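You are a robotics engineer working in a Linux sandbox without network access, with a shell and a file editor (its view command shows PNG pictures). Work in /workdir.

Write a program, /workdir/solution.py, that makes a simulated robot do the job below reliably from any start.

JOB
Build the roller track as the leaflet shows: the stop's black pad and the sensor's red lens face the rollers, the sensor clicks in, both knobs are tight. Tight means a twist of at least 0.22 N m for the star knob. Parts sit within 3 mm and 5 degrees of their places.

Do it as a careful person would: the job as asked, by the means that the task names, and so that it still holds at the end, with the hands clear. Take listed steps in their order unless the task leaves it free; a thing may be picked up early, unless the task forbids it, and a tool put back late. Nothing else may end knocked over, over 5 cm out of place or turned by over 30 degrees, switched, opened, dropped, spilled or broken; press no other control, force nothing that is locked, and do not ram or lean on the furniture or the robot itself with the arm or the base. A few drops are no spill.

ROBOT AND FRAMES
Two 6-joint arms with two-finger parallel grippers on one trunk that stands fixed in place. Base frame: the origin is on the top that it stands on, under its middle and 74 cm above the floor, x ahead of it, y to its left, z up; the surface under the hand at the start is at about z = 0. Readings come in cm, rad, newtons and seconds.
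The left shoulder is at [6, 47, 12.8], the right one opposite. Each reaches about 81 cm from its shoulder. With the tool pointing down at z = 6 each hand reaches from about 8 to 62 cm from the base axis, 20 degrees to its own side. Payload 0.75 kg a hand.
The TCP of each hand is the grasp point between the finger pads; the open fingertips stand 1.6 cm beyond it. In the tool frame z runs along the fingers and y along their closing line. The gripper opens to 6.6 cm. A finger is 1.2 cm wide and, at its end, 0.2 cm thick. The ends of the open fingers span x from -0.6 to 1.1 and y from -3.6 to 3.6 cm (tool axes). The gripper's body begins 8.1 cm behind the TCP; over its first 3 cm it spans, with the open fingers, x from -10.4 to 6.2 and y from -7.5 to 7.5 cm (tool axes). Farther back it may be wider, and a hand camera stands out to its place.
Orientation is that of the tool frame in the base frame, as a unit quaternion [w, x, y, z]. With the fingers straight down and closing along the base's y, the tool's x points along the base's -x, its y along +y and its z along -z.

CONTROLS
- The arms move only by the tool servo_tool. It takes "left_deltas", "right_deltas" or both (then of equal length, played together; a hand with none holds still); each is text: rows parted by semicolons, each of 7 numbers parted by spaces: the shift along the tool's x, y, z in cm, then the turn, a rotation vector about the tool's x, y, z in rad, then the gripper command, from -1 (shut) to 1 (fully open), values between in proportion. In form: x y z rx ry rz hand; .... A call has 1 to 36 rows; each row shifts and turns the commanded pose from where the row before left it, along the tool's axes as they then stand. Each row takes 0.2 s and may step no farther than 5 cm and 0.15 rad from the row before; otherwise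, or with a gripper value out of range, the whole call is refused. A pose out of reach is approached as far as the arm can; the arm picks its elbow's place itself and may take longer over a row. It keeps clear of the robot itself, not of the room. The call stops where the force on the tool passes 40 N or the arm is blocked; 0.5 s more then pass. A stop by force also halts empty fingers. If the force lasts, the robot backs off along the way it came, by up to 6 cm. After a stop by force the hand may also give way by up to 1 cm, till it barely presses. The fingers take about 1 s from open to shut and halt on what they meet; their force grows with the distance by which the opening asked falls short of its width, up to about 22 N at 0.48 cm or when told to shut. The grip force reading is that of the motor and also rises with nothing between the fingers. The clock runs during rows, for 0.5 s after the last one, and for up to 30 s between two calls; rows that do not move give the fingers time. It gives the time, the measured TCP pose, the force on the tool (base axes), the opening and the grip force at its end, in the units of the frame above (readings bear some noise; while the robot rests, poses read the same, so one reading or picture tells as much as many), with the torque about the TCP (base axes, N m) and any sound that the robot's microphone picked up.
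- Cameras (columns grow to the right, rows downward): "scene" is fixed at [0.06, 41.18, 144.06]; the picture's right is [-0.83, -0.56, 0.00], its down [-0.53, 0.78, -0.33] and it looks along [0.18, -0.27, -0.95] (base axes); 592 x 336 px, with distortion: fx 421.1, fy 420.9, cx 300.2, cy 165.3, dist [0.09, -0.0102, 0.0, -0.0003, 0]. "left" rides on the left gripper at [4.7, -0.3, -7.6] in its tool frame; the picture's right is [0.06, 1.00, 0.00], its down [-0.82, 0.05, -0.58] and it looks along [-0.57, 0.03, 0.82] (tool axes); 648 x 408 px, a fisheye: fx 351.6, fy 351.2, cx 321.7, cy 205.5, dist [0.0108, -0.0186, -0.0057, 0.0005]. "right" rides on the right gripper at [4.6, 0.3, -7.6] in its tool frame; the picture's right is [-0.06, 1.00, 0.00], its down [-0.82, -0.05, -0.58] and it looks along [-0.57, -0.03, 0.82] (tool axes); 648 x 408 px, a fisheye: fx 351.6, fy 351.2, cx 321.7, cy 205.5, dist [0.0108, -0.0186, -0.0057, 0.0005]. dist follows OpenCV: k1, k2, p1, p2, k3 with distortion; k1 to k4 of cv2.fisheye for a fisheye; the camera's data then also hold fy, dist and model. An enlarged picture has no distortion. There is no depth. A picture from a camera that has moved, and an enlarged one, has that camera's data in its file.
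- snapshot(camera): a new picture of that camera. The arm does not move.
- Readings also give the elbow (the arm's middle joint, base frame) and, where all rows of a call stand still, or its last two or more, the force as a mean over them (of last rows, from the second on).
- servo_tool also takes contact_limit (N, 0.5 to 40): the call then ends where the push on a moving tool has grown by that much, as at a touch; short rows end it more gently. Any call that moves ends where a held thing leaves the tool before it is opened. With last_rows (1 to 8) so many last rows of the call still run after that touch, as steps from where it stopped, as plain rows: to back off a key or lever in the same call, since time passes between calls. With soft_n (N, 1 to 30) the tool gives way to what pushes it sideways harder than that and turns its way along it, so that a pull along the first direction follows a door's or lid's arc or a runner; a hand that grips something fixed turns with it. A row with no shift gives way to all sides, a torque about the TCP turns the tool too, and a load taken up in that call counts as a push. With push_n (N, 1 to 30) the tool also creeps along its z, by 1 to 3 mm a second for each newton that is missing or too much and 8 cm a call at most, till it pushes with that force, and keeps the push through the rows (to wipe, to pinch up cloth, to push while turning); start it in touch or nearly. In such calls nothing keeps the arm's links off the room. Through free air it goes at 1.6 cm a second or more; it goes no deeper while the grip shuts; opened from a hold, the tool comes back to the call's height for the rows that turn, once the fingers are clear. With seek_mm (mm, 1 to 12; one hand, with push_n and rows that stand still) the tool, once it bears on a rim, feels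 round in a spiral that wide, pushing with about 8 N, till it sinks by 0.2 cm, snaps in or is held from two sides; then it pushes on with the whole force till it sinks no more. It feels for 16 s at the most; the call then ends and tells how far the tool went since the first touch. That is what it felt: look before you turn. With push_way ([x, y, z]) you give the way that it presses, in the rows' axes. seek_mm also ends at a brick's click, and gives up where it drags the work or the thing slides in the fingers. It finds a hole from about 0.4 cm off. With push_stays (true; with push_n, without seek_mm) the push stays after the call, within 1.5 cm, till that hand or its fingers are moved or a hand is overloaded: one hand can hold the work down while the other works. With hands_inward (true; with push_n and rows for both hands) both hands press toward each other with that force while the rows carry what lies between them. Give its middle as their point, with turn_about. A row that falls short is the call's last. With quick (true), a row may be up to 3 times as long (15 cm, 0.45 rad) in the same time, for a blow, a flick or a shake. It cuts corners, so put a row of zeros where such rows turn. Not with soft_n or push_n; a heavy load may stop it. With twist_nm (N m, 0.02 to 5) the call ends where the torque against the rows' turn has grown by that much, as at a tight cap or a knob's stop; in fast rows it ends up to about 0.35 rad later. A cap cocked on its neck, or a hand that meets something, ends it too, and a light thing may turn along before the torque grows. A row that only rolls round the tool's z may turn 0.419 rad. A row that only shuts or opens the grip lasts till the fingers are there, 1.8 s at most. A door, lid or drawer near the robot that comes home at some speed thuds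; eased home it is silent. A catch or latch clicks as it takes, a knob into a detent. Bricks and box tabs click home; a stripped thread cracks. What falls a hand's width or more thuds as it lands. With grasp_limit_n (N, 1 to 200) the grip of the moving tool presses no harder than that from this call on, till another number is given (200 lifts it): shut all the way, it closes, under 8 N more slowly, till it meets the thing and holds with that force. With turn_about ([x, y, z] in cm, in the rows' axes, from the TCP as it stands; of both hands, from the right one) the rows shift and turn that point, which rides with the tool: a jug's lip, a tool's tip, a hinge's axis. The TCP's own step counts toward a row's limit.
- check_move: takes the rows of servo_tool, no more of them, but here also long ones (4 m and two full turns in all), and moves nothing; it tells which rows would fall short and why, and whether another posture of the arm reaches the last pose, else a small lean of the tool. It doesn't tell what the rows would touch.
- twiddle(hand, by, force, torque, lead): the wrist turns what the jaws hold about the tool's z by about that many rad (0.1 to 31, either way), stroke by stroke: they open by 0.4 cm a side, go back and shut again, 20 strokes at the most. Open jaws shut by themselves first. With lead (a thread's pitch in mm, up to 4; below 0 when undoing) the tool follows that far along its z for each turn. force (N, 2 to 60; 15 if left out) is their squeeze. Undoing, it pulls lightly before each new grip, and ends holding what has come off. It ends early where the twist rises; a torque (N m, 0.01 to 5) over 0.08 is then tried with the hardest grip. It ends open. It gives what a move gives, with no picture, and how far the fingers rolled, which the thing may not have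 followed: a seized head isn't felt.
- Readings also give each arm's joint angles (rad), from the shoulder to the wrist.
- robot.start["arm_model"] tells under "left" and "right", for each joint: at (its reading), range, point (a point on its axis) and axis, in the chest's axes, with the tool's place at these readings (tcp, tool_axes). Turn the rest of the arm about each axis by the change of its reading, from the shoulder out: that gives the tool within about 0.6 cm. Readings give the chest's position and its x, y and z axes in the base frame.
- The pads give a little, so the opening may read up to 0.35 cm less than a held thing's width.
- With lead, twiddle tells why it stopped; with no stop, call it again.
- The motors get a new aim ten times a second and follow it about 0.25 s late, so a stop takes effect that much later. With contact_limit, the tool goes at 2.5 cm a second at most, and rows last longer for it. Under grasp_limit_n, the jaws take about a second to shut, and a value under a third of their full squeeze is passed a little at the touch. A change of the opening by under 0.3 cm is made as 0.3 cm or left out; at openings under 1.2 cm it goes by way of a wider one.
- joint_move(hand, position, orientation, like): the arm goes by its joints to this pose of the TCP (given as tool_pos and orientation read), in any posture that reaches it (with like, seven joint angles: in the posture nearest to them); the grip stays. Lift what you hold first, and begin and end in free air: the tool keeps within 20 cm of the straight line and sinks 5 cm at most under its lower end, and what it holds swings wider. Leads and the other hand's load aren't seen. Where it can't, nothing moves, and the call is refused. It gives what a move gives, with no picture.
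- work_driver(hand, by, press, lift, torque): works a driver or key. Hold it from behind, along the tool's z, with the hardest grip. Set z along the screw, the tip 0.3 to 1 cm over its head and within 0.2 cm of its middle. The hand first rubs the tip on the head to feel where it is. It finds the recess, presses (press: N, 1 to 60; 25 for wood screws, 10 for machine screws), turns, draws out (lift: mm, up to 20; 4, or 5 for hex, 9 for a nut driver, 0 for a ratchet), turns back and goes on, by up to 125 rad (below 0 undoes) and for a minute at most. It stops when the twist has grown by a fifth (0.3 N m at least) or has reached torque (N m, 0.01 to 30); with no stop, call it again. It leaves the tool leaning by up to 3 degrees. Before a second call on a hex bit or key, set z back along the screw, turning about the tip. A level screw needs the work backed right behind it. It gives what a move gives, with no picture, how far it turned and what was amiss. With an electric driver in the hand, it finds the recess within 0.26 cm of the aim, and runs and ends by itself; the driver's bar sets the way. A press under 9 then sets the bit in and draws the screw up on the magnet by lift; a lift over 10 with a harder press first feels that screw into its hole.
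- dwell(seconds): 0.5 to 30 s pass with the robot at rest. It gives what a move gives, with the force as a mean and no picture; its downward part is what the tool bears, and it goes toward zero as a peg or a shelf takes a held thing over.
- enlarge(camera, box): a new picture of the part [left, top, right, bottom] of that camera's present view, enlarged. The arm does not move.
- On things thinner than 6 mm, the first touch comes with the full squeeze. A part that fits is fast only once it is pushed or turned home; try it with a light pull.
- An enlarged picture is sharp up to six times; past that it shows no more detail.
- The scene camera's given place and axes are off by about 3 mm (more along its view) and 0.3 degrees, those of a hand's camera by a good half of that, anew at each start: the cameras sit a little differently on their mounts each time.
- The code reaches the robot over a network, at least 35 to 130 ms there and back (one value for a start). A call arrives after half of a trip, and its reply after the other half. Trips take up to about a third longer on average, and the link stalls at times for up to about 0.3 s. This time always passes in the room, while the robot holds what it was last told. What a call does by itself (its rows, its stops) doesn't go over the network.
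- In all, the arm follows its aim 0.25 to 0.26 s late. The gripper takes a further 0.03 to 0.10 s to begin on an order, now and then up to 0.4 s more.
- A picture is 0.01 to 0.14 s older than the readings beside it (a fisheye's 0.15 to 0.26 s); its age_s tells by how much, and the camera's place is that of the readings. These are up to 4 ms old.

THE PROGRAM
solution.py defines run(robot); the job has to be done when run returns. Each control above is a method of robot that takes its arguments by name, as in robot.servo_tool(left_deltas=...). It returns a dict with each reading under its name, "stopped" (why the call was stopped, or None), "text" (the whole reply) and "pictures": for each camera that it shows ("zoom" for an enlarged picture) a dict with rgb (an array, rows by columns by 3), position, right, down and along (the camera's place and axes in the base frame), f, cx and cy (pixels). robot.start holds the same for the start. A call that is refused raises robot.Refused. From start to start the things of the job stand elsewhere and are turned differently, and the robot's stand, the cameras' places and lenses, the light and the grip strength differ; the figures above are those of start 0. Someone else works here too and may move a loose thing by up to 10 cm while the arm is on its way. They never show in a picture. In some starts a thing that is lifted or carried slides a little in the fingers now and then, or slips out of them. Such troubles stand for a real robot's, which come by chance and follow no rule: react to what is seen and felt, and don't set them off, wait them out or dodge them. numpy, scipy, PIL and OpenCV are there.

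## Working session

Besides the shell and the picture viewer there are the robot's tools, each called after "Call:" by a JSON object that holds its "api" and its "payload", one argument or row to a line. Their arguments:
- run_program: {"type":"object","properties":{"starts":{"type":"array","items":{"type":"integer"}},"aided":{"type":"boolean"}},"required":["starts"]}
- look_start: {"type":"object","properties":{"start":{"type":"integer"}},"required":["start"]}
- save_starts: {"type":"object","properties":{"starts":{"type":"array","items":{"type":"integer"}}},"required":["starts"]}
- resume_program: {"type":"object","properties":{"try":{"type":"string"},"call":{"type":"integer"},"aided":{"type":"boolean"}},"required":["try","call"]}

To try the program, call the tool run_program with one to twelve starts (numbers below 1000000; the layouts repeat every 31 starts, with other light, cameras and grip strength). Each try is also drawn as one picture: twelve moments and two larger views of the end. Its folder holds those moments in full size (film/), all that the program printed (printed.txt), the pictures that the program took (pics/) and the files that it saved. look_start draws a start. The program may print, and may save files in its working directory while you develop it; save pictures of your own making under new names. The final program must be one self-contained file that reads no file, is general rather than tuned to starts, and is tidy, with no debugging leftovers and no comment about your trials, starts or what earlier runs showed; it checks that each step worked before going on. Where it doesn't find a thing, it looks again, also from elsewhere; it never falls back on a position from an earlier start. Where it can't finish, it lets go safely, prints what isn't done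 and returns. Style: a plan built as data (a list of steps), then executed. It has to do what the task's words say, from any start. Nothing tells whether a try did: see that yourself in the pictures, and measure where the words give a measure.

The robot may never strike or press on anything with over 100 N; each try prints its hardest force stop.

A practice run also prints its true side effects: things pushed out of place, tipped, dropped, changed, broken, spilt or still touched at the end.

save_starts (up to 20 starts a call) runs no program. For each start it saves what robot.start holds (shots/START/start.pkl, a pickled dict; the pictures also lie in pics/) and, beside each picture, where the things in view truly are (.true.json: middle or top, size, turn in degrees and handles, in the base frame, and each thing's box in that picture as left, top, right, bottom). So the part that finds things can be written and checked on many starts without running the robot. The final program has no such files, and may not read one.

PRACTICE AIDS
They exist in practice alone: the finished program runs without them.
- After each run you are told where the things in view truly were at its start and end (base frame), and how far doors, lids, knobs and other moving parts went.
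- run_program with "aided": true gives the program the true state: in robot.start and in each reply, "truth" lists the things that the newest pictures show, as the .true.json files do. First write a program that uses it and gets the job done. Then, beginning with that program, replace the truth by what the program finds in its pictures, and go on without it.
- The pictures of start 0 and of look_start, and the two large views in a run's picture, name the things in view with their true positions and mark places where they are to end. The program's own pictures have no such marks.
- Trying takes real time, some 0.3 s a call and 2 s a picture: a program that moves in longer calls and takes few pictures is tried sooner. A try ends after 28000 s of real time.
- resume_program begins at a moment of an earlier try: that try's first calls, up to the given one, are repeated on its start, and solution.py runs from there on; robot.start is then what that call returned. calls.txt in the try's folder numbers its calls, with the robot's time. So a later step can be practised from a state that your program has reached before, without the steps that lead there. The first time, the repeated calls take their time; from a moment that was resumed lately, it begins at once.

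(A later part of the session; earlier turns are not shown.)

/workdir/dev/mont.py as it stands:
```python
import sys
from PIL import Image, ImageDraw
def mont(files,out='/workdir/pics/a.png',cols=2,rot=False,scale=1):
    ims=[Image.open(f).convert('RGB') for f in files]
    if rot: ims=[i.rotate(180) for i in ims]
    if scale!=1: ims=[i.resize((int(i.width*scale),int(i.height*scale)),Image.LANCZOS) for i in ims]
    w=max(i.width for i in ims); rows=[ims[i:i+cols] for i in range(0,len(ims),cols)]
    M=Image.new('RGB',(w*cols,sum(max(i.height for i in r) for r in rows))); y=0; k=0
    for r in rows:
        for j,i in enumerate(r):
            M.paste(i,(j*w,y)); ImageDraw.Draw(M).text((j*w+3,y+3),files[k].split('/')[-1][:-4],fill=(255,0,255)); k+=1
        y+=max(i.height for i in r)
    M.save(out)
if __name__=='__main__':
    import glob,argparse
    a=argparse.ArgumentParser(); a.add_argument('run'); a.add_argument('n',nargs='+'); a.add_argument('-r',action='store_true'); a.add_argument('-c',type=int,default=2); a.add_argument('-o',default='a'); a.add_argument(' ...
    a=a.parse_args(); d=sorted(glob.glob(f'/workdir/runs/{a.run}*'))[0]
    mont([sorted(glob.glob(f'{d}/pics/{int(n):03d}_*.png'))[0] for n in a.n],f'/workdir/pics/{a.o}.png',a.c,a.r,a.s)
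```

Call:
{"api": "run_program", "payload": {
  "starts": [1,2,3,4,5,6,7,8,9,10,11,12],
  "aided": true
}}

```text
start 1: the program ran to its end; ended at 9 s after 6 calls; force stops 1, the hardest at 46 N; side effects: none; picture: runs/005_start1/film.png
truly, at the start (base frame, cm): track frame middle [27.0, 3.8, 3.2], turned -3.0 degrees; steel roller middle [34.8, 34.6, 2.2], turned -89.0 degrees; steel roller middle [36.0, -18.1, 2.2], turned -89.0 degrees; steel roller middle [35.1, 23.4, 2.2], turned -89.0 degrees; steel roller middle [36.1, -29.3, 2.2], turned -89.0 degrees; brake roller middle [35.0, 29.0, 2.2], turned -89.0 degrees; brake roller middle [36.0, -23.7, 2.2], turned -89.0 degrees; end stop middle [40.6, -46.9, 2.5], turned -171.0 degrees; guide rail middle [54.6, 44.0, 0.8], turned -7.0 degrees; guide rail middle [51.9, -15.6, 0.8], turned 93.0 degrees; star knob middle [53.7, 33.6, 1.3], turned -86.0 degrees; star knob middle [53.2, 25.2, 1.3], turned 102.0 degrees; photo sensor middle [61.9, -34.9, 1.0], turned 66.0 degrees; roller cradle middle [35.0, 28.9, 1.3], turned -89.0 degrees; roller cradle middle [36.0, -23.7, 1.3], turned -89.0 degrees; leaflet middle [68.7, 5.3, 13.3], turned -92.0 degrees
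truly, at the end (base frame, cm): track frame middle [27.0, 3.8, 3.2], turned -3.0 degrees; steel roller middle [34.8, 34.6, 2.2], turned -89.0 degrees; steel roller middle [36.0, -18.1, 2.2], turned -89.0 degrees; steel roller middle [35.1, 23.4, 2.2], turned -89.0 degrees; steel roller middle [36.1, -29.3, 2.2], turned -89.0 degrees; brake roller middle [35.0, 29.0, 2.2], turned -89.0 degrees; brake roller middle [36.0, -23.7, 2.2], turned -89.0 degrees; end stop middle [40.6, -46.9, 2.5], turned -171.0 degrees; guide rail middle [54.6, 44.0, 0.8], turned -7.0 degrees; guide rail middle [51.9, -15.6, 0.8], turned 93.0 degrees; star knob middle [53.7, 33.6, 1.3], turned -86.0 degrees; star knob middle [53.2, 25.2, 1.3], turned 102.0 degrees; photo sensor middle [61.9, -34.9, 1.0], turned 66.0 degrees
left go [20. 72. 30.] err [-0.27  0.06 -1.23] [-2.02 -0.22  0.28] F [-1.5, -2.5, -3.1] gap 6.61 None t 5.0 []
right go [ 20. -72.  30.] err [ 1.88 15.06  0.66] [ 2.83 -0.68 16.73] F [0.2, -0.1, -0.2] gap 6.61 stopped in row 15 (right hand): the force on the tool passed its limit at 46 N (the readings are from after the stop); the commanded pose is now the measured one t 8.5 []

start 2: the program ran to its end; ended at 9 s after 6 calls; force stops 1, the hardest at 40 N; side effects: none; picture: runs/005_start2/film.png
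truly, at the start (base frame, cm): track frame middle [29.1, 2.5, 3.2], turned -89.0 degrees; steel roller middle [32.1, 35.8, 2.2], turned -85.0 degrees; steel roller middle [28.3, -23.0, 2.2], turned -96.0 degrees; steel roller middle [33.1, 24.6, 2.2], turned -85.0 degrees; steel roller middle [27.3, -34.1, 2.2], turned -96.0 degrees; brake roller middle [32.6, 30.2, 2.2], turned -85.0 degrees; brake roller middle [27.8, -28.5, 2.2], turned -96.0 degrees; end stop middle [38.6, -41.2, 2.5], turned 92.0 degrees; guide rail middle [50.8, 29.0, 0.8], turned -84.0 degrees; guide rail middle [48.7, -12.4, 0.8], turned -98.0 degrees; star knob middle [34.7, 47.3, 1.3], turned 57.0 degrees; star knob middle [60.6, 30.1, 1.3], turned -120.0 degrees; photo sensor middle [47.8, -35.2, 1.0], turned 100.0 degrees; roller cradle middle [27.8, -28.6, 1.3], turned -96.0 degrees; roller cradle middle [32.6, 30.1, 1.3], turned -85.0 degrees; leaflet middle [67.7, 1.2, 13.3], turned -89.0 degrees
truly, at the end (base frame, cm): track frame middle [29.1, 2.5, 3.2], turned -89.0 degrees; steel roller middle [32.1, 35.8, 2.2], turned -85.0 degrees; steel roller middle [28.3, -23.0, 2.2], turned -96.0 degrees; steel roller middle [33.1, 24.6, 2.2], turned -85.0 degrees; steel roller middle [27.3, -34.1, 2.2], turned -96.0 degrees; brake roller middle [32.6, 30.2, 2.2], turned -85.0 degrees; brake roller middle [27.8, -28.5, 2.2], turned -96.0 degrees; end stop middle [38.6, -41.2, 2.5], turned 92.0 degrees; guide rail middle [50.8, 29.0, 0.8], turned -84.0 degrees; guide rail middle [48.7, -12.4, 0.8], turned -98.0 degrees; star knob middle [34.7, 47.3, 1.3], turned 57.0 degrees; star knob middle [60.6, 30.1, 1.3], turned -120.0 degrees; photo sensor middle [47.8, -35.2, 1.0], turned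 100.0 degrees; roller cradle middle [27.8, -28.6, 1.3], turned -96.0 degrees
left go [20. 72. 30.] err [-0.46 -0.09 -1.1 ] [-2.17 -0.15  0.18] F [-1.2, -2.6, -3.9] gap 6.6 None t 5.0 []
right go [ 20. -72.  30.] err [ 2.46 15.25 -0.73] [ 1.83 -0.38 13.56] F [0.6, -0.1, 1.3] gap 6.6 stopped in row 15 (right hand): the force on the tool passed its limit at 40 N (the readings are from after the stop); the commanded pose is now the measured one t 8.5 []

start 3: the program ran to its end; ended at 9 s after 6 calls; force stops 1, the hardest at 62 N; side effects: none; picture: runs/005_start3/film.png
truly, at the start (base frame, cm): track frame middle [33.4, 2.1, 3.2], turned -91.0 degrees; steel roller middle [36.9, 36.5, 2.2], turned -96.0 degrees; steel roller middle [31.7, -19.2, 2.2], turned -88.0 degrees; steel roller middle [35.8, 25.3, 2.2], turned -96.0 degrees; steel roller middle [32.1, -30.4, 2.2], turned -88.0 degrees; brake roller middle [36.4, 30.9, 2.2], turned -96.0 degrees; brake roller middle [31.9, -24.8, 2.2], turned -88.0 degrees; end stop middle [34.6, -47.3, 2.5], turned -83.0 degrees; guide rail middle [54.3, 26.2, 0.8], turned -85.0 degrees; guide rail middle [54.5, -7.2, 0.8], turned -95.0 degrees; star knob middle [37.5, 51.8, 1.3], turned -20.0 degrees; star knob middle [62.7, 37.5, 1.3], turned 93.0 degrees; photo sensor middle [56.2, -29.4, 1.0], turned 133.0 degrees; roller cradle middle [31.9, -24.9, 1.3], turned -88.0 degrees; roller cradle middle [36.3, 30.8, 1.3], turned -96.0 degrees; leaflet middle [68.7, -2.6, 13.3], turned -92.0 degrees
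truly, at the end (base frame, cm): track frame middle [33.4, 2.1, 3.2], turned -91.0 degrees; steel roller middle [36.9, 36.5, 2.2], turned -96.0 degrees; steel roller middle [31.7, -19.2, 2.2], turned -88.0 degrees; steel roller middle [35.8, 25.3, 2.2], turned -96.0 degrees; steel roller middle [32.1, -30.4, 2.2], turned -88.0 degrees; brake roller middle [36.4, 30.9, 2.2], turned -96.0 degrees; brake roller middle [31.9, -24.8, 2.2], turned -88.0 degrees; end stop middle [34.6, -47.3, 2.5], turned -83.0 degrees; guide rail middle [54.3, 26.2, 0.8], turned -85.0 degrees; guide rail middle [54.5, -7.2, 0.8], turned -95.0 degrees; star knob middle [37.5, 51.8, 1.3], turned -20.0 degrees; star knob middle [62.7, 37.5, 1.3], turned 93.0 degrees; photo sensor middle [56.2, -29.4, 1.0], turned 133.0 degrees; roller cradle middle [31.9, -24.9, 1.3], turned -88.0 degrees
left go [20. 72. 30.] err [-0.07 -0.22 -1.1 ] [-2.06 -0.11 -0.08] F [-1.1, -3.9, -3.0] gap 6.6 None t 5.0 []
right go [ 20. -72.  30.] err [ 5.28 15.54 -2.09] [ 4.41 -1.08 16.72] F [1.3, 0.7, 1.1] gap 6.6 stopped in row 15 (right hand): the force on the tool passed its limit at 62 N (the readings are from after the stop); the commanded pose is now the measured one t 8.4 []

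start 4: the program ran to its end; ended at 7 s after 6 calls; force stops 1, the hardest at 40 N; side effects: none; picture: runs/005_start4/film.png
truly, at the start (base frame, cm): track frame middle [27.4, -6.7, 3.2], turned -162.0 degrees; steel roller middle [23.0, 27.3, 2.2], turned -90.0 degrees; steel roller middle [35.2, -31.7, 2.2], turned -83.0 degrees; steel roller middle [22.9, 16.1, 2.2], turned -90.0 degrees; steel roller middle [36.5, -42.9, 2.2], turned -83.0 degrees; brake roller middle [22.9, 21.7, 2.2], turned -90.0 degrees; brake roller middle [35.8, -37.3, 2.2], turned -83.0 degrees; end stop middle [30.6, -55.2, 2.5], turned 78.0 degrees; guide rail middle [54.0, 15.2, 0.8], turned -86.0 degrees; guide rail middle [53.3, -24.8, 0.8], turned -85.0 degrees; star knob middle [48.6, 42.8, 1.3], turned 67.0 degrees; star knob middle [38.5, 41.8, 1.3], turned 121.0 degrees; photo sensor middle [64.5, -35.4, 1.0], turned -84.0 degrees; roller cradle middle [35.8, -37.4, 1.3], turned -83.0 degrees; roller cradle middle [22.9, 21.6, 1.3], turned -90.0 degrees
truly, at the end (base frame, cm): track frame middle [27.4, -6.7, 3.2], turned -162.0 degrees; steel roller middle [23.0, 27.3, 2.2], turned -90.0 degrees; steel roller middle [35.2, -31.7, 2.2], turned -83.0 degrees; steel roller middle [22.9, 16.1, 2.2], turned -90.0 degrees; steel roller middle [36.5, -42.9, 2.2], turned -83.0 degrees; brake roller middle [22.9, 21.7, 2.2], turned -90.0 degrees; brake roller middle [35.8, -37.3, 2.2], turned -83.0 degrees; end stop middle [30.6, -55.2, 2.5], turned 78.0 degrees; guide rail middle [54.0, 15.2, 0.8], turned -86.0 degrees; guide rail middle [53.3, -24.8, 0.8], turned -85.0 degrees; star knob middle [48.6, 42.8, 1.3], turned 67.0 degrees; star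 knob middle [38.5, 41.8, 1.3], turned 121.0 degrees; photo sensor middle [64.5, -35.4, 1.0], turned -84.0 degrees; roller cradle middle [35.8, -37.4, 1.3], turned -83.0 degrees
left go [20. 72. 30.] err [ 0.03 -0.21 -0.48] [-0.95 -0.39 -0.18] F [-1.5, -3.4, -3.6] gap 6.61 None t 2.8 []
right go [ 20. -72.  30.] err [ 0.67  5.65 -0.68] [2.71 0.24 7.77] F [-1.3, 0.2, 0.2] gap 6.61 stopped in row 15 (right hand): the force on the tool passed its limit at 40 N (the readings are from after the stop); the commanded pose is now the measured one t 6.4 []

start 5: the program ran to its end; ended at 10 s after 6 calls; force stops 1, the hardest at 50 N; side effects: none; picture: runs/005_start5/film.png
truly, at the start (base frame, cm): track frame middle [32.1, -6.9, 3.2], turned -94.0 degrees; steel roller middle [35.9, 27.9, 2.2], turned -88.0 degrees; steel roller middle [33.4, -29.2, 2.2], turned -87.0 degrees; steel roller middle [36.4, 16.7, 2.2], turned -88.0 degrees; steel roller middle [34.1, -40.4, 2.2], turned -87.0 degrees; brake roller middle [36.1, 22.3, 2.2], turned -88.0 degrees; brake roller middle [33.7, -34.8, 2.2], turned -87.0 degrees; end stop middle [29.1, -57.7, 2.5], turned 78.0 degrees; guide rail middle [54.4, 11.1, 0.8], turned -91.0 degrees; guide rail middle [50.8, -25.8, 0.8], turned -89.0 degrees; star knob middle [36.4, 36.2, 1.3], turned -118.0 degrees; star knob middle [17.7, 33.9, 1.3], turned -91.0 degrees; photo sensor middle [64.3, -34.5, 1.0], turned 50.0 degrees; roller cradle middle [33.7, -34.9, 1.3], turned -87.0 degrees; roller cradle middle [36.1, 22.2, 1.3], turned -88.0 degrees; leaflet middle [67.9, 3.6, 13.3], turned -93.0 degrees
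truly, at the end (base frame, cm): track frame middle [32.1, -6.9, 3.2], turned -94.0 degrees; steel roller middle [35.9, 27.9, 2.2], turned -88.0 degrees; steel roller middle [33.4, -29.2, 2.2], turned -87.0 degrees; steel roller middle [36.4, 16.7, 2.2], turned -88.0 degrees; steel roller middle [34.1, -40.4, 2.2], turned -87.0 degrees; brake roller middle [36.1, 22.3, 2.2], turned -88.0 degrees; brake roller middle [33.7, -34.8, 2.2], turned -87.0 degrees; end stop middle [29.1, -57.7, 2.5], turned 78.0 degrees; guide rail middle [54.4, 11.1, 0.8], turned -91.0 degrees; guide rail middle [50.8, -25.8, 0.8], turned -89.0 degrees; star knob middle [36.4, 36.2, 1.3], turned -118.0 degrees; star knob middle [17.7, 33.9, 1.3], turned -91.0 degrees; photo sensor middle [64.3, -34.5, 1.0], turned 50.0 degrees; roller cradle middle [33.7, -34.9, 1.3], turned -87.0 degrees
left go [20. 72. 30.] err [-0.07  0.   -1.14] [-2.32 -0.09 -0.08] F [-1.1, -3.4, -2.5] gap 6.6 None t 5.6 []
right go [ 20. -72.  30.] err [ 1.73  5.06 -0.31] [ 3.21 -0.34 10.19] F [0.8, -1.5, 2.6] gap 6.6 stopped in row 14 (right hand): the force on the tool passed its limit at 50 N (the readings are from after the stop); the commanded pose is now the measured one t 9.1 []

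start 6: the program ran to its end; ended at 8 s after 6 calls; force stops 1, the hardest at 46 N; side effects: none; picture: runs/005_start6/film.png
truly, at the start (base frame, cm): track frame middle [29.2, 8.7, 3.2], turned -10.0 degrees; steel roller middle [36.5, 43.8, 2.2], turned -96.0 degrees; steel roller middle [30.5, -13.4, 2.2], turned -93.0 degrees; steel roller middle [35.4, 32.6, 2.2], turned -96.0 degrees; steel roller middle [29.8, -24.6, 2.2], turned -93.0 degrees; brake roller middle [36.0, 38.2, 2.2], turned -96.0 degrees; brake roller middle [30.2, -19.0, 2.2], turned -93.0 degrees; end stop middle [27.5, -34.6, 2.5], turned -92.0 degrees; guide rail middle [52.5, 34.4, 0.8], turned 92.0 degrees; guide rail middle [52.3, 0.5, 0.8], turned -97.0 degrees; star knob middle [42.5, 51.2, 1.3], turned -10.0 degrees; star knob middle [59.4, 41.3, 1.3], turned -104.0 degrees; photo sensor middle [51.2, -36.5, 1.0], turned 14.0 degrees; roller cradle middle [30.2, -19.0, 1.3], turned -93.0 degrees; roller cradle middle [36.0, 38.1, 1.3], turned -96.0 degrees; leaflet middle [67.0, 11.9, 13.3], turned -92.0 degrees
truly, at the end (base frame, cm): track frame middle [29.2, 8.7, 3.2], turned -10.0 degrees; steel roller middle [36.5, 43.8, 2.2], turned -96.0 degrees; steel roller middle [30.5, -13.4, 2.2], turned -93.0 degrees; steel roller middle [35.4, 32.6, 2.2], turned -96.0 degrees; steel roller middle [29.8, -24.6, 2.2], turned -93.0 degrees; brake roller middle [36.0, 38.2, 2.2], turned -96.0 degrees; brake roller middle [30.2, -19.0, 2.2], turned -93.0 degrees; end stop middle [27.5, -34.6, 2.5], turned -92.0 degrees; guide rail middle [52.5, 34.4, 0.8], turned 92.0 degrees; guide rail middle [52.3, 0.5, 0.8], turned -97.0 degrees; star knob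 middle [42.5, 51.2, 1.3], turned -10.0 degrees; photo sensor middle [51.2, -36.5, 1.0], turned 14.0 degrees; roller cradle middle [30.2, -19.0, 1.3], turned -93.0 degrees
left go [20. 72. 30.] err [-0.08 -0.17 -1.09] [-2.26  0.06 -0.18] F [-1.6, -2.9, -2.9] gap 6.6 None t 4.6 []
right go [ 20. -72.  30.] err [ 5.81 20.23 -2.75] [ 4.04 -0.8  21.2 ] F [-1.5, 1.2, 0.0] gap 6.6 stopped in row 15 (right hand): the force on the tool passed its limit at 46 N (the readings are from after the stop); the commanded pose is now the measured one t 8.1 []

start 7: the program ran to its end; ended at 8 s after 6 calls; force stops 1, the hardest at 44 N; side effects: none; picture: runs/005_start7/film.png
truly, at the start (base frame, cm): track frame middle [31.2, -8.2, 3.2], turned -89.0 degrees; steel roller middle [38.3, 30.3, 2.2], turned -92.0 degrees; steel roller middle [34.5, -29.8, 2.2], turned -90.0 degrees; steel roller middle [38.0, 19.1, 2.2], turned -92.0 degrees; steel roller middle [34.5, -41.0, 2.2], turned -90.0 degrees; brake roller middle [38.1, 24.7, 2.2], turned -92.0 degrees; brake roller middle [34.5, -35.4, 2.2], turned -90.0 degrees; end stop middle [38.2, -56.8, 2.5], turned -67.0 degrees; guide rail middle [53.8, 11.3, 0.8], turned -89.0 degrees; guide rail middle [53.3, -22.7, 0.8], turned 99.0 degrees; star knob middle [34.7, 38.1, 1.3], turned -103.0 degrees; star knob middle [41.6, 43.0, 1.3], turned -134.0 degrees; photo sensor middle [60.7, -38.0, 1.0], turned -3.0 degrees; roller cradle middle [38.1, 24.7, 1.3], turned -92.0 degrees; roller cradle middle [34.5, -35.5, 1.3], turned -90.0 degrees
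truly, at the end (base frame, cm): track frame middle [31.2, -8.2, 3.2], turned -89.0 degrees; steel roller middle [38.3, 30.3, 2.2], turned -92.0 degrees; steel roller middle [34.5, -29.8, 2.2], turned -90.0 degrees; steel roller middle [38.0, 19.1, 2.2], turned -92.0 degrees; steel roller middle [34.5, -41.0, 2.2], turned -90.0 degrees; brake roller middle [38.1, 24.7, 2.2], turned -92.0 degrees; brake roller middle [34.5, -35.4, 2.2], turned -90.0 degrees; end stop middle [38.2, -56.8, 2.5], turned -67.0 degrees; guide rail middle [53.8, 11.3, 0.8], turned -89.0 degrees; guide rail middle [53.3, -22.7, 0.8], turned 99.0 degrees; star knob middle [34.7, 38.1, 1.3], turned -103.0 degrees; star knob middle [41.6, 43.0, 1.3], turned -134.0 degrees; photo sensor middle [60.7, -38.0, 1.0], turned -3.0 degrees; roller cradle middle [34.5, -35.5, 1.3], turned -90.0 degrees
left go [20. 72. 30.] err [ 0.11 -0.16 -0.42] [-0.8  -0.46  0.18] F [-1.1, -2.2, -2.6] gap 6.59 None t 3.0 []
right go [ 20. -72.  30.] err [ 0.28  5.76 -0.36] [2.86 0.31 8.02] F [-0.7, 0.4, 1.7] gap 6.59 stopped in row 17 (right hand): the force on the tool passed its limit at 44 N (the readings are from after the stop); the commanded pose is now the measured one t 7.0 []

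start 8: the program ran to its end; ended at 8 s after 6 calls; force stops 1, the hardest at 40 N; side effects: none; picture: runs/005_start8/film.png
truly, at the start (base frame, cm): track frame middle [35.6, 3.7, 3.2], turned -88.0 degrees; steel roller middle [31.6, 37.4, 2.2], turned -87.0 degrees; steel roller middle [24.5, -22.5, 2.2], turned -91.0 degrees; steel roller middle [32.1, 26.2, 2.2], turned -87.0 degrees; steel roller middle [24.4, -33.7, 2.2], turned -91.0 degrees; brake roller middle [31.9, 31.8, 2.2], turned -87.0 degrees; brake roller middle [24.5, -28.1, 2.2], turned -91.0 degrees; end stop middle [41.6, -48.2, 2.5], turned -68.0 degrees; guide rail middle [53.4, 23.8, 0.8], turned -93.0 degrees; guide rail middle [54.0, -6.5, 0.8], turned -95.0 degrees; star knob middle [21.5, 45.5, 1.3], turned -108.0 degrees; star knob middle [43.5, 50.5, 1.3], turned -91.0 degrees; photo sensor middle [61.4, -27.5, 1.0], turned -147.0 degrees; roller cradle middle [24.5, -28.2, 1.3], turned -91.0 degrees; roller cradle middle [31.9, 31.7, 1.3], turned -87.0 degrees; leaflet middle [68.4, 6.1, 13.3], turned -91.0 degrees
truly, at the end (base frame, cm): track frame middle [35.6, 3.7, 3.2], turned -88.0 degrees; steel roller middle [31.6, 37.4, 2.2], turned -87.0 degrees; steel roller middle [24.5, -22.5, 2.2], turned -91.0 degrees; steel roller middle [32.1, 26.2, 2.2], turned -87.0 degrees; steel roller middle [24.4, -33.7, 2.2], turned -91.0 degrees; brake roller middle [31.9, 31.8, 2.2], turned -87.0 degrees; brake roller middle [24.5, -28.1, 2.2], turned -91.0 degrees; end stop middle [41.6, -48.2, 2.5], turned -68.0 degrees; guide rail middle [53.4, 23.8, 0.8], turned -93.0 degrees; guide rail middle [54.0, -6.5, 0.8], turned -95.0 degrees; star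 knob middle [21.5, 45.5, 1.3], turned -108.0 degrees; star knob middle [43.5, 50.5, 1.3], turned -91.0 degrees; photo sensor middle [61.4, -27.5, 1.0], turned -147.0 degrees; roller cradle middle [24.5, -28.2, 1.3], turned -91.0 degrees
left go [20. 72. 30.] err [-0.38 -0.09 -1.05] [-2.12 -0.26  0.03] F [-0.9, -3.9, -2.8] gap 6.6 None t 5.0 []
right go [ 20. -72.  30.] err [ 6.47 14.63 -3.06] [ 2.05  0.15 15.34] F [-2.0, 1.1, -1.7] gap 6.6 stopped in row 14 (right hand): the force on the tool passed its limit at 40 N (the readings are from after the stop); the commanded pose is now the measured one t 8.2 []

start 9: the program ran to its end; ended at 9 s after 6 calls; force stops 1, the hardest at 40 N; side effects: none; picture: runs/005_start9/film.png
truly, at the start (base frame, cm): track frame middle [33.3, 5.3, 3.2], turned -90.0 degrees; steel roller middle [30.6, 40.2, 2.2], turned -90.0 degrees; steel roller middle [32.7, -19.5, 2.2], turned -88.0 degrees; steel roller middle [30.7, 29.0, 2.2], turned -90.0 degrees; steel roller middle [33.1, -30.7, 2.2], turned -88.0 degrees; brake roller middle [30.7, 34.6, 2.2], turned -90.0 degrees; brake roller middle [32.9, -25.1, 2.2], turned -88.0 degrees; end stop middle [28.4, -45.1, 2.5], turned -125.0 degrees; guide rail middle [58.1, 36.2, 0.8], turned -112.0 degrees; guide rail middle [51.6, 1.0, 0.8], turned -87.0 degrees; star knob middle [35.0, 50.0, 1.3], turned 17.0 degrees; star knob middle [44.9, 47.6, 1.3], turned 176.0 degrees; photo sensor middle [51.3, -24.3, 1.0], turned -151.0 degrees; roller cradle middle [32.9, -25.1, 1.3], turned -88.0 degrees; roller cradle middle [30.7, 34.6, 1.3], turned -90.0 degrees; leaflet middle [68.8, 0.0, 13.3], turned -88.0 degrees
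truly, at the end (base frame, cm): track frame middle [33.3, 5.3, 3.2], turned -90.0 degrees; steel roller middle [30.6, 40.2, 2.2], turned -90.0 degrees; steel roller middle [32.7, -19.5, 2.2], turned -88.0 degrees; steel roller middle [30.7, 29.0, 2.2], turned -90.0 degrees; steel roller middle [33.1, -30.7, 2.2], turned -88.0 degrees; brake roller middle [30.7, 34.6, 2.2], turned -90.0 degrees; brake roller middle [32.9, -25.1, 2.2], turned -88.0 degrees; end stop middle [28.4, -45.1, 2.5], turned -125.0 degrees; guide rail middle [58.1, 36.2, 0.8], turned -112.0 degrees; guide rail middle [51.6, 1.0, 0.8], turned -87.0 degrees; star knob middle [35.0, 50.0, 1.3], turned 17.0 degrees; star knob middle [44.9, 47.6, 1.3], turned 176.0 degrees; photo sensor middle [51.3, -24.3, 1.0], turned -151.0 degrees; roller cradle middle [32.9, -25.1, 1.3], turned -88.0 degrees
left go [20. 72. 30.] err [-0.11 -0.22 -0.94] [-1.87 -0.28  0.18] F [-0.7, -2.7, -3.4] gap 6.59 None t 4.7 []
right go [ 20. -72.  30.] err [ 2.83 14.69 -0.93] [ 1.55 -0.15 12.01] F [-0.4, 1.3, 0.2] gap 6.59 stopped in row 17 (right hand): the force on the tool passed its limit at 40 N (the readings are from after the stop); the commanded pose is now the measured one t 8.6 []

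start 10: the program ran to its end; ended at 9 s after 6 calls; force stops 1, the hardest at 40 N; side effects: none; picture: runs/005_start10/film.png
truly, at the start (base frame, cm): track frame middle [34.5, 3.9, 3.2], turned -94.0 degrees; steel roller middle [30.0, 37.1, 2.2], turned -93.0 degrees; steel roller middle [27.0, -19.7, 2.2], turned -96.0 degrees; steel roller middle [29.3, 26.0, 2.2], turned -93.0 degrees; steel roller middle [25.8, -30.8, 2.2], turned -96.0 degrees; brake roller middle [29.6, 31.6, 2.2], turned -93.0 degrees; brake roller middle [26.4, -25.3, 2.2], turned -96.0 degrees; end stop middle [46.5, -39.7, 2.5], turned 169.0 degrees; guide rail middle [55.4, 27.4, 0.8], turned 90.0 degrees; guide rail middle [55.3, -7.1, 0.8], turned -88.0 degrees; star knob middle [52.3, 45.5, 1.3], turned -76.0 degrees; star knob middle [26.2, 53.5, 1.3], turned -8.0 degrees; photo sensor middle [49.3, -19.8, 1.0], turned -137.0 degrees; roller cradle middle [26.4, -25.3, 1.3], turned -96.0 degrees; roller cradle middle [29.6, 31.5, 1.3], turned -93.0 degrees; leaflet middle [69.3, 3.4, 13.3], turned -91.0 degrees
truly, at the end (base frame, cm): track frame middle [34.5, 3.9, 3.2], turned -94.0 degrees; steel roller middle [30.0, 37.1, 2.2], turned -93.0 degrees; steel roller middle [27.0, -19.7, 2.2], turned -96.0 degrees; steel roller middle [29.3, 26.0, 2.2], turned -93.0 degrees; steel roller middle [25.8, -30.8, 2.2], turned -96.0 degrees; brake roller middle [29.6, 31.6, 2.2], turned -93.0 degrees; brake roller middle [26.4, -25.3, 2.2], turned -96.0 degrees; end stop middle [46.5, -39.7, 2.5], turned 169.0 degrees; guide rail middle [55.4, 27.4, 0.8], turned 90.0 degrees; guide rail middle [55.3, -7.1, 0.8], turned -88.0 degrees; star knob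 middle [52.3, 45.5, 1.3], turned -76.0 degrees; star knob middle [26.2, 53.5, 1.3], turned -8.0 degrees; photo sensor middle [49.3, -19.8, 1.0], turned -137.0 degrees; roller cradle middle [26.4, -25.3, 1.3], turned -96.0 degrees
left go [20. 72. 30.] err [-0.38 -0.24 -1.08] [-2.21 -0.05  0.03] F [-2.1, -3.7, -2.9] gap 6.6 None t 5.0 []
right go [ 20. -72.  30.] err [ 1.33 14.93 -2.34] [ 1.81 -0.13 11.39] F [-1.2, 0.8, 1.2] gap 6.6 stopped in row 18 (right hand): the force on the tool passed its limit at 40 N (the readings are from after the stop); the commanded pose is now the measured one t 9.1 []

start 11: the program ran to its end; ended at 9 s after 6 calls; force stops 1, the hardest at 46 N; side effects: none; picture: runs/005_start11/film.png
truly, at the start (base frame, cm): track frame middle [28.1, -6.9, 3.2], turned -83.0 degrees; steel roller middle [29.5, 27.2, 2.2], turned -90.0 degrees; steel roller middle [32.7, -34.2, 2.2], turned -89.0 degrees; steel roller middle [29.5, 16.0, 2.2], turned -90.0 degrees; steel roller middle [32.9, -45.4, 2.2], turned -89.0 degrees; brake roller middle [29.5, 21.6, 2.2], turned -90.0 degrees; brake roller middle [32.8, -39.8, 2.2], turned -89.0 degrees; end stop middle [38.9, -59.5, 2.5], turned 105.0 degrees; guide rail middle [48.9, 34.4, 0.8], turned -80.0 degrees; guide rail middle [49.9, -19.5, 0.8], turned -100.0 degrees; star knob middle [27.2, 38.5, 1.3], turned -33.0 degrees; star knob middle [31.4, 46.8, 1.3], turned 0.0 degrees; photo sensor middle [51.7, -39.3, 1.0], turned 30.0 degrees; roller cradle middle [29.5, 21.5, 1.3], turned -90.0 degrees; roller cradle middle [32.8, -39.8, 1.3], turned -89.0 degrees; leaflet middle [63.9, -7.0, 13.3], turned -90.0 degrees
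truly, at the end (base frame, cm): track frame middle [28.1, -6.9, 3.2], turned -83.0 degrees; steel roller middle [29.5, 27.2, 2.2], turned -90.0 degrees; steel roller middle [32.7, -34.2, 2.2], turned -89.0 degrees; steel roller middle [29.5, 16.0, 2.2], turned -90.0 degrees; steel roller middle [32.9, -45.4, 2.2], turned -89.0 degrees; brake roller middle [29.5, 21.6, 2.2], turned -90.0 degrees; brake roller middle [32.8, -39.8, 2.2], turned -89.0 degrees; end stop middle [38.9, -59.5, 2.5], turned 105.0 degrees; guide rail middle [48.9, 34.4, 0.8], turned -80.0 degrees; guide rail middle [49.9, -19.5, 0.8], turned -100.0 degrees; star knob middle [27.2, 38.5, 1.3], turned -33.0 degrees; star knob middle [31.4, 46.8, 1.3], turned 0.0 degrees; photo sensor middle [51.7, -39.3, 1.0], turned 30.0 degrees; roller cradle middle [32.8, -39.8, 1.3], turned -89.0 degrees
left go [20. 72. 30.] err [ 0.21  0.24 -1.36] [-2.41  0.12 -0.18] F [-1.4, -3.4, -2.8] gap 6.6 None t 5.4 []
right go [ 20. -72.  30.] err [ 1.65  4.65 -0.11] [ 2.83 -0.06  7.77] F [0.3, 1.3, 1.5] gap 6.6 stopped in row 12 (right hand): the force on the tool passed its limit at 46 N (the readings are from after the stop); the commanded pose is now the measured one t 8.5 []

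start 12: the program ran to its end; ended at 9 s after 6 calls; force stops 1, the hardest at 62 N; side effects: none; picture: runs/005_start12/film.png
truly, at the start (base frame, cm): track frame middle [26.1, -8.4, 3.2], turned -5.0 degrees; steel roller middle [27.9, 26.9, 2.2], turned -86.0 degrees; steel roller middle [32.4, -29.7, 2.2], turned -82.0 degrees; steel roller middle [28.7, 15.8, 2.2], turned -86.0 degrees; steel roller middle [34.0, -40.8, 2.2], turned -82.0 degrees; brake roller middle [28.3, 21.4, 2.2], turned -86.0 degrees; brake roller middle [33.2, -35.3, 2.2], turned -82.0 degrees; end stop middle [30.0, -51.0, 2.5], turned -74.0 degrees; guide rail middle [51.2, 11.7, 0.8], turned -73.0 degrees; guide rail middle [55.7, -19.2, 0.8], turned -88.0 degrees; star knob middle [25.0, 40.6, 1.3], turned 118.0 degrees; star knob middle [43.8, 34.4, 1.3], turned 25.0 degrees; photo sensor middle [53.7, -43.6, 1.0], turned 22.0 degrees; roller cradle middle [33.2, -35.3, 1.3], turned -82.0 degrees; roller cradle middle [28.3, 21.3, 1.3], turned -86.0 degrees; leaflet middle [69.2, -11.5, 13.3], turned -90.0 degrees
truly, at the end (base frame, cm): track frame middle [26.1, -8.4, 3.2], turned -5.0 degrees; steel roller middle [27.9, 26.9, 2.2], turned -86.0 degrees; steel roller middle [32.4, -29.7, 2.2], turned -82.0 degrees; steel roller middle [28.7, 15.8, 2.2], turned -86.0 degrees; steel roller middle [34.0, -40.8, 2.2], turned -82.0 degrees; brake roller middle [28.3, 21.4, 2.2], turned -86.0 degrees; brake roller middle [33.2, -35.3, 2.2], turned -82.0 degrees; end stop middle [30.0, -51.0, 2.5], turned -74.0 degrees; guide rail middle [51.2, 11.7, 0.8], turned -73.0 degrees; guide rail middle [55.7, -19.2, 0.8], turned -88.0 degrees; star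 knob middle [25.0, 40.6, 1.3], turned 118.0 degrees; star knob middle [43.8, 34.4, 1.3], turned 25.0 degrees; photo sensor middle [53.7, -43.6, 1.0], turned 22.0 degrees; roller cradle middle [33.2, -35.3, 1.3], turned -82.0 degrees
left go [20. 72. 30.] err [-0.16 -0.01 -1.18] [-2.26  0.06 -0.08] F [-1.3, -2.9, -3.3] gap 6.6 None t 5.6 []
right go [ 20. -72.  30.] err [ 2.76  6.55 -0.75] [ 3.53 -0.47 12.59] F [0.0, 1.0, 1.4] gap 6.6 stopped in row 13 (right hand): the force on the tool passed its limit at 62 N (the readings are from after the stop); the commanded pose is now the measured one t 8.8 []
```

```bash
cd /workdir; python3 - <<'EOF'
import sys,glob; sys.path.insert(0,'dev')
from mont import mont
import os
mont([f for i in range(1,13) if os.path.exists(f:=f'runs/005_start{i}/sensor.png')],'pics/a.png',4,scale=.6)
mont([f for i in (1,3,5,8,9,10,12,2,11) if os.path.exists(f:=f'runs/005_start{i}/leaflet.png')],'pics/b.png',3)
EOF
```

```text
Traceback (most recent call last):
  File "<stdin>", line 5, in <module>
  File "/workdir/dev/mont.py", line 7, in mont
    w=max(i.width for i in ims); rows=[ims[i:i+cols] for i in range(0,len(ims),cols)]
ValueError: max() iterable argument is empty
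```

View /workdir/pics/a.png

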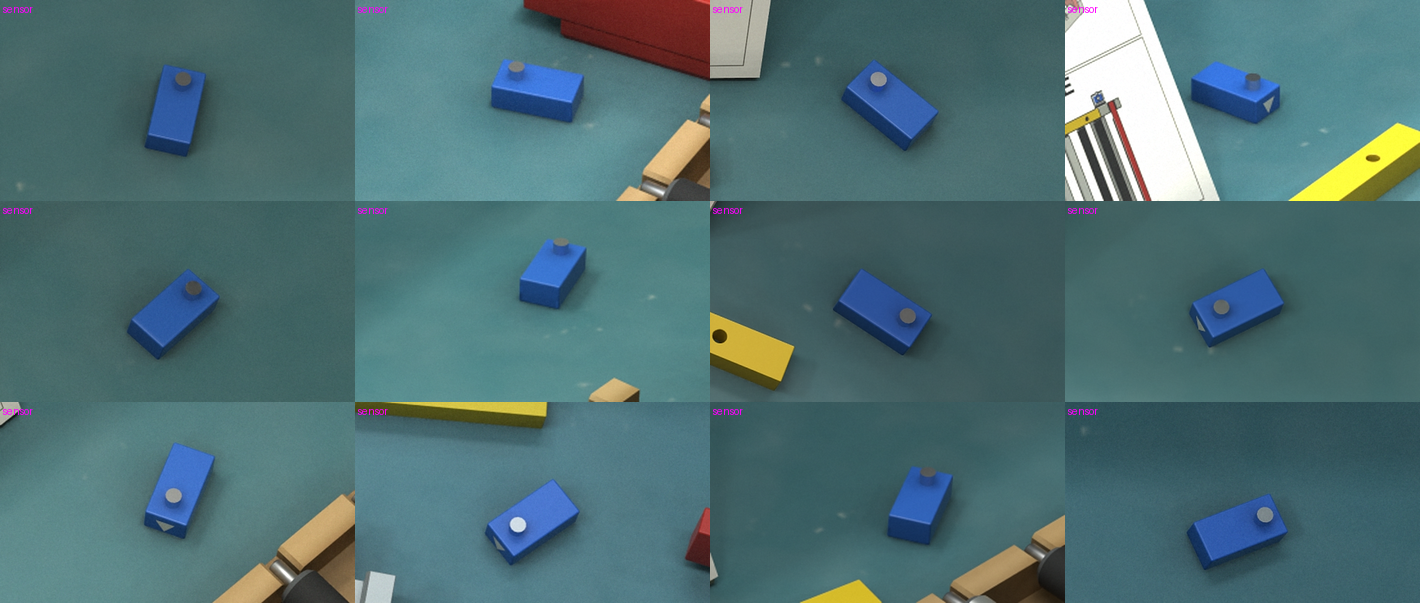

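View /workdir/pics/b.png

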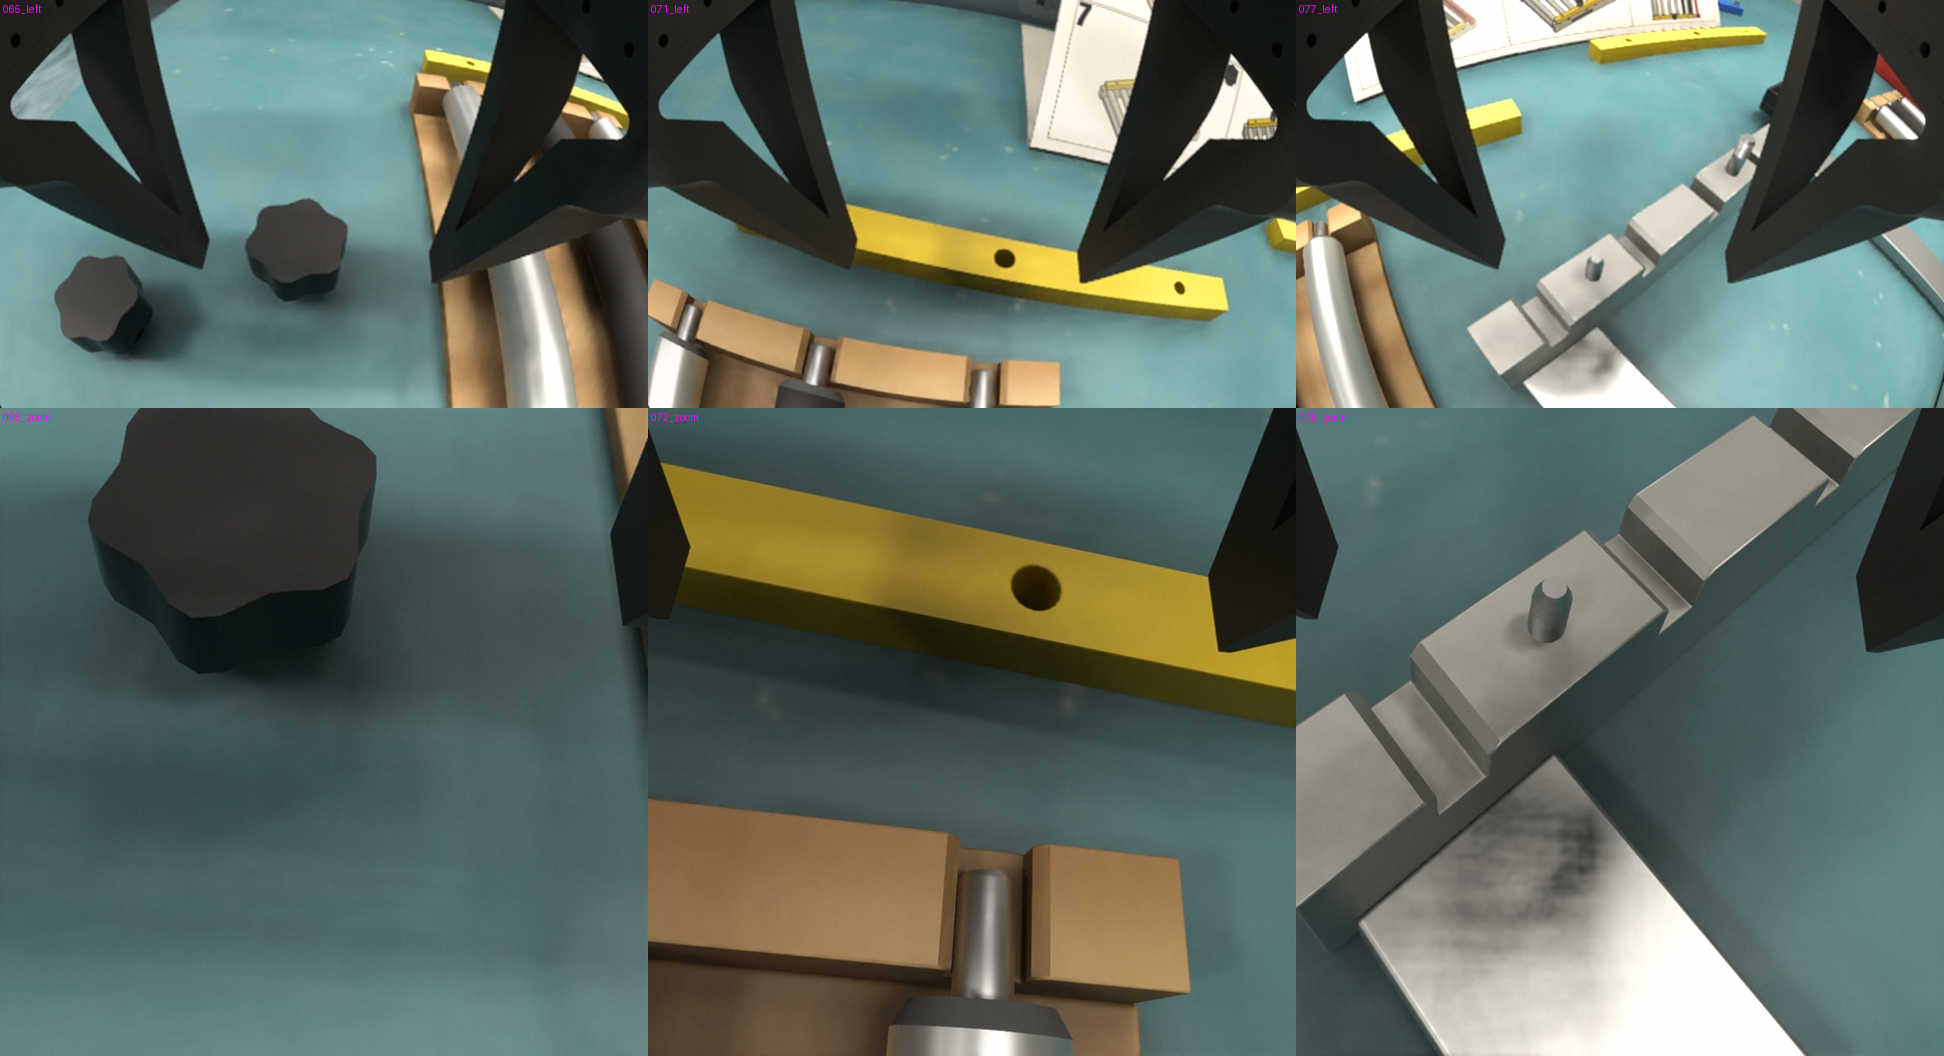

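```bash
cd /workdir; cat > dev/cam0.py <<'EOF'
import numpy as np, cv2, json, glob, pickle
from scipy.spatial.transform import Rotation as Rot
def loadpic(run,n):
    d=sorted(glob.glob(f'/workdir/runs/{run}*'))[0]; f=sorted(glob.glob(f'{d}/pics/{int(n):03d}_*.png'))[0]
    c=json.load(open(f[:-3]+'json')); c['rgb']=cv2.imread(f)[...,::-1].copy(); return c
def proj(c,P):
    C=np.array([c['right'],c['down'],c['along']]); x=(np.array(P,float)-c['position'])@C.T
    k=c.get('dist'); 
    if c.get('model')=='fisheye':
        r=np.hypot(x[...,0],x[...,1])+1e-9; t=np.arctan2(r,x[...,2]); u=x[...,:2]*((t*(1+k[0]*t**2+k[1]*t**4+k[2]*t**6+k[3]*t**8))/r)[...,None]
    else:
        u=x[...,:2]/x[...,2:]
        if k: r2=(u*u).sum(-1,keepdims=True); u=u*(1+k[0]*r2+k[1]*r2*r2)
    return u*[c['f'],c.get('fy',c['f'])]+[c['cx'],c['cy']]
def rect(c,centre,yaw,z,ext,ppc):
    xs=np.arange(ext[0],ext[1],1/ppc); ys=np.arange(ext[3],ext[2],-1/ppc); X,Y=np.meshgrid(xs,ys); a=np.radians(yaw)
    P=np.stack([centre[0]+X*np.cos(a)-Y*np.sin(a),centre[1]+X*np.sin(a)+Y*np.cos(a),X*0+z],-1)
    u=proj(c,P).astype(np.float32); im=cv2.remap(c['rgb'],u[...,0],u[...,1],cv2.INTER_CUBIC)
    for x in range(int(np.ceil(ext[0])),int(ext[1])+1):
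        i=int((x-ext[0])*ppc); cv2.line(im,(i,0),(i,8),(255,0,255)); cv2.putText(im,str(x),(i-6,20),0,.35,(255,255,0))
    for y in range(int(np.ceil(ext[2])),int(ext[3])+1):
        i=int((ext[3]-y)*ppc); cv2.line(im,(0,i),(8,i),(255,0,255)); cv2.putText(im,str(y),(10,i+4),0,.35,(255,255,0))
    return im
EOF
python3 - <<'EOF'
import sys; sys.path.insert(0,'/workdir/dev')
from cam0 import *
out=[]
for s in (3,9,4):
    L=pickle.load(open(f'/workdir/runs/005_start{s}/log.pkl','rb'))
    t=[t for t in L[2][2]['truth'] if t['name']=='track frame'][0]
    c=L[3][2]['pictures']['zoom']; a=np.radians(t['yaw']); cen=np.array(t['centre'][:2])-1.6*np.array([-np.sin(a),np.cos(a)])
    print(t,c['position'])
    out.append(np.vstack([rect(c,cen,t['yaw'],4,(-18,18,8,17),30),rect(c,cen,t['yaw'],4,(-18,18,-14,-9),30)]))
cv2.imwrite('/workdir/pics/a.png',np.vstack(out)[...,::-1])
EOF
```

```text
{'name': 'track frame', 'centre': [33.4, 2.1, 3.2], 'size': [32.5, 27.6, 6.4], 'yaw': -91.0, 'tilt': 0, 'foot_top_z': [0.0, 6.4]} [  0.94   4.7  112.34]
{'name': 'track frame', 'centre': [33.3, 5.3, 3.2], 'size': [32.5, 27.6, 6.4], 'yaw': -90.0, 'tilt': 0, 'foot_top_z': [0.0, 6.4]} [  7.62  24.8  111.73]
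{'name': 'track frame', 'centre': [27.4, -6.7, 3.2], 'size': [32.5, 27.6, 6.4], 'yaw': -162.0, 'tilt': 0, 'foot_top_z': [0.0, 6.4]} [-61.64 108.89 112.81]
```

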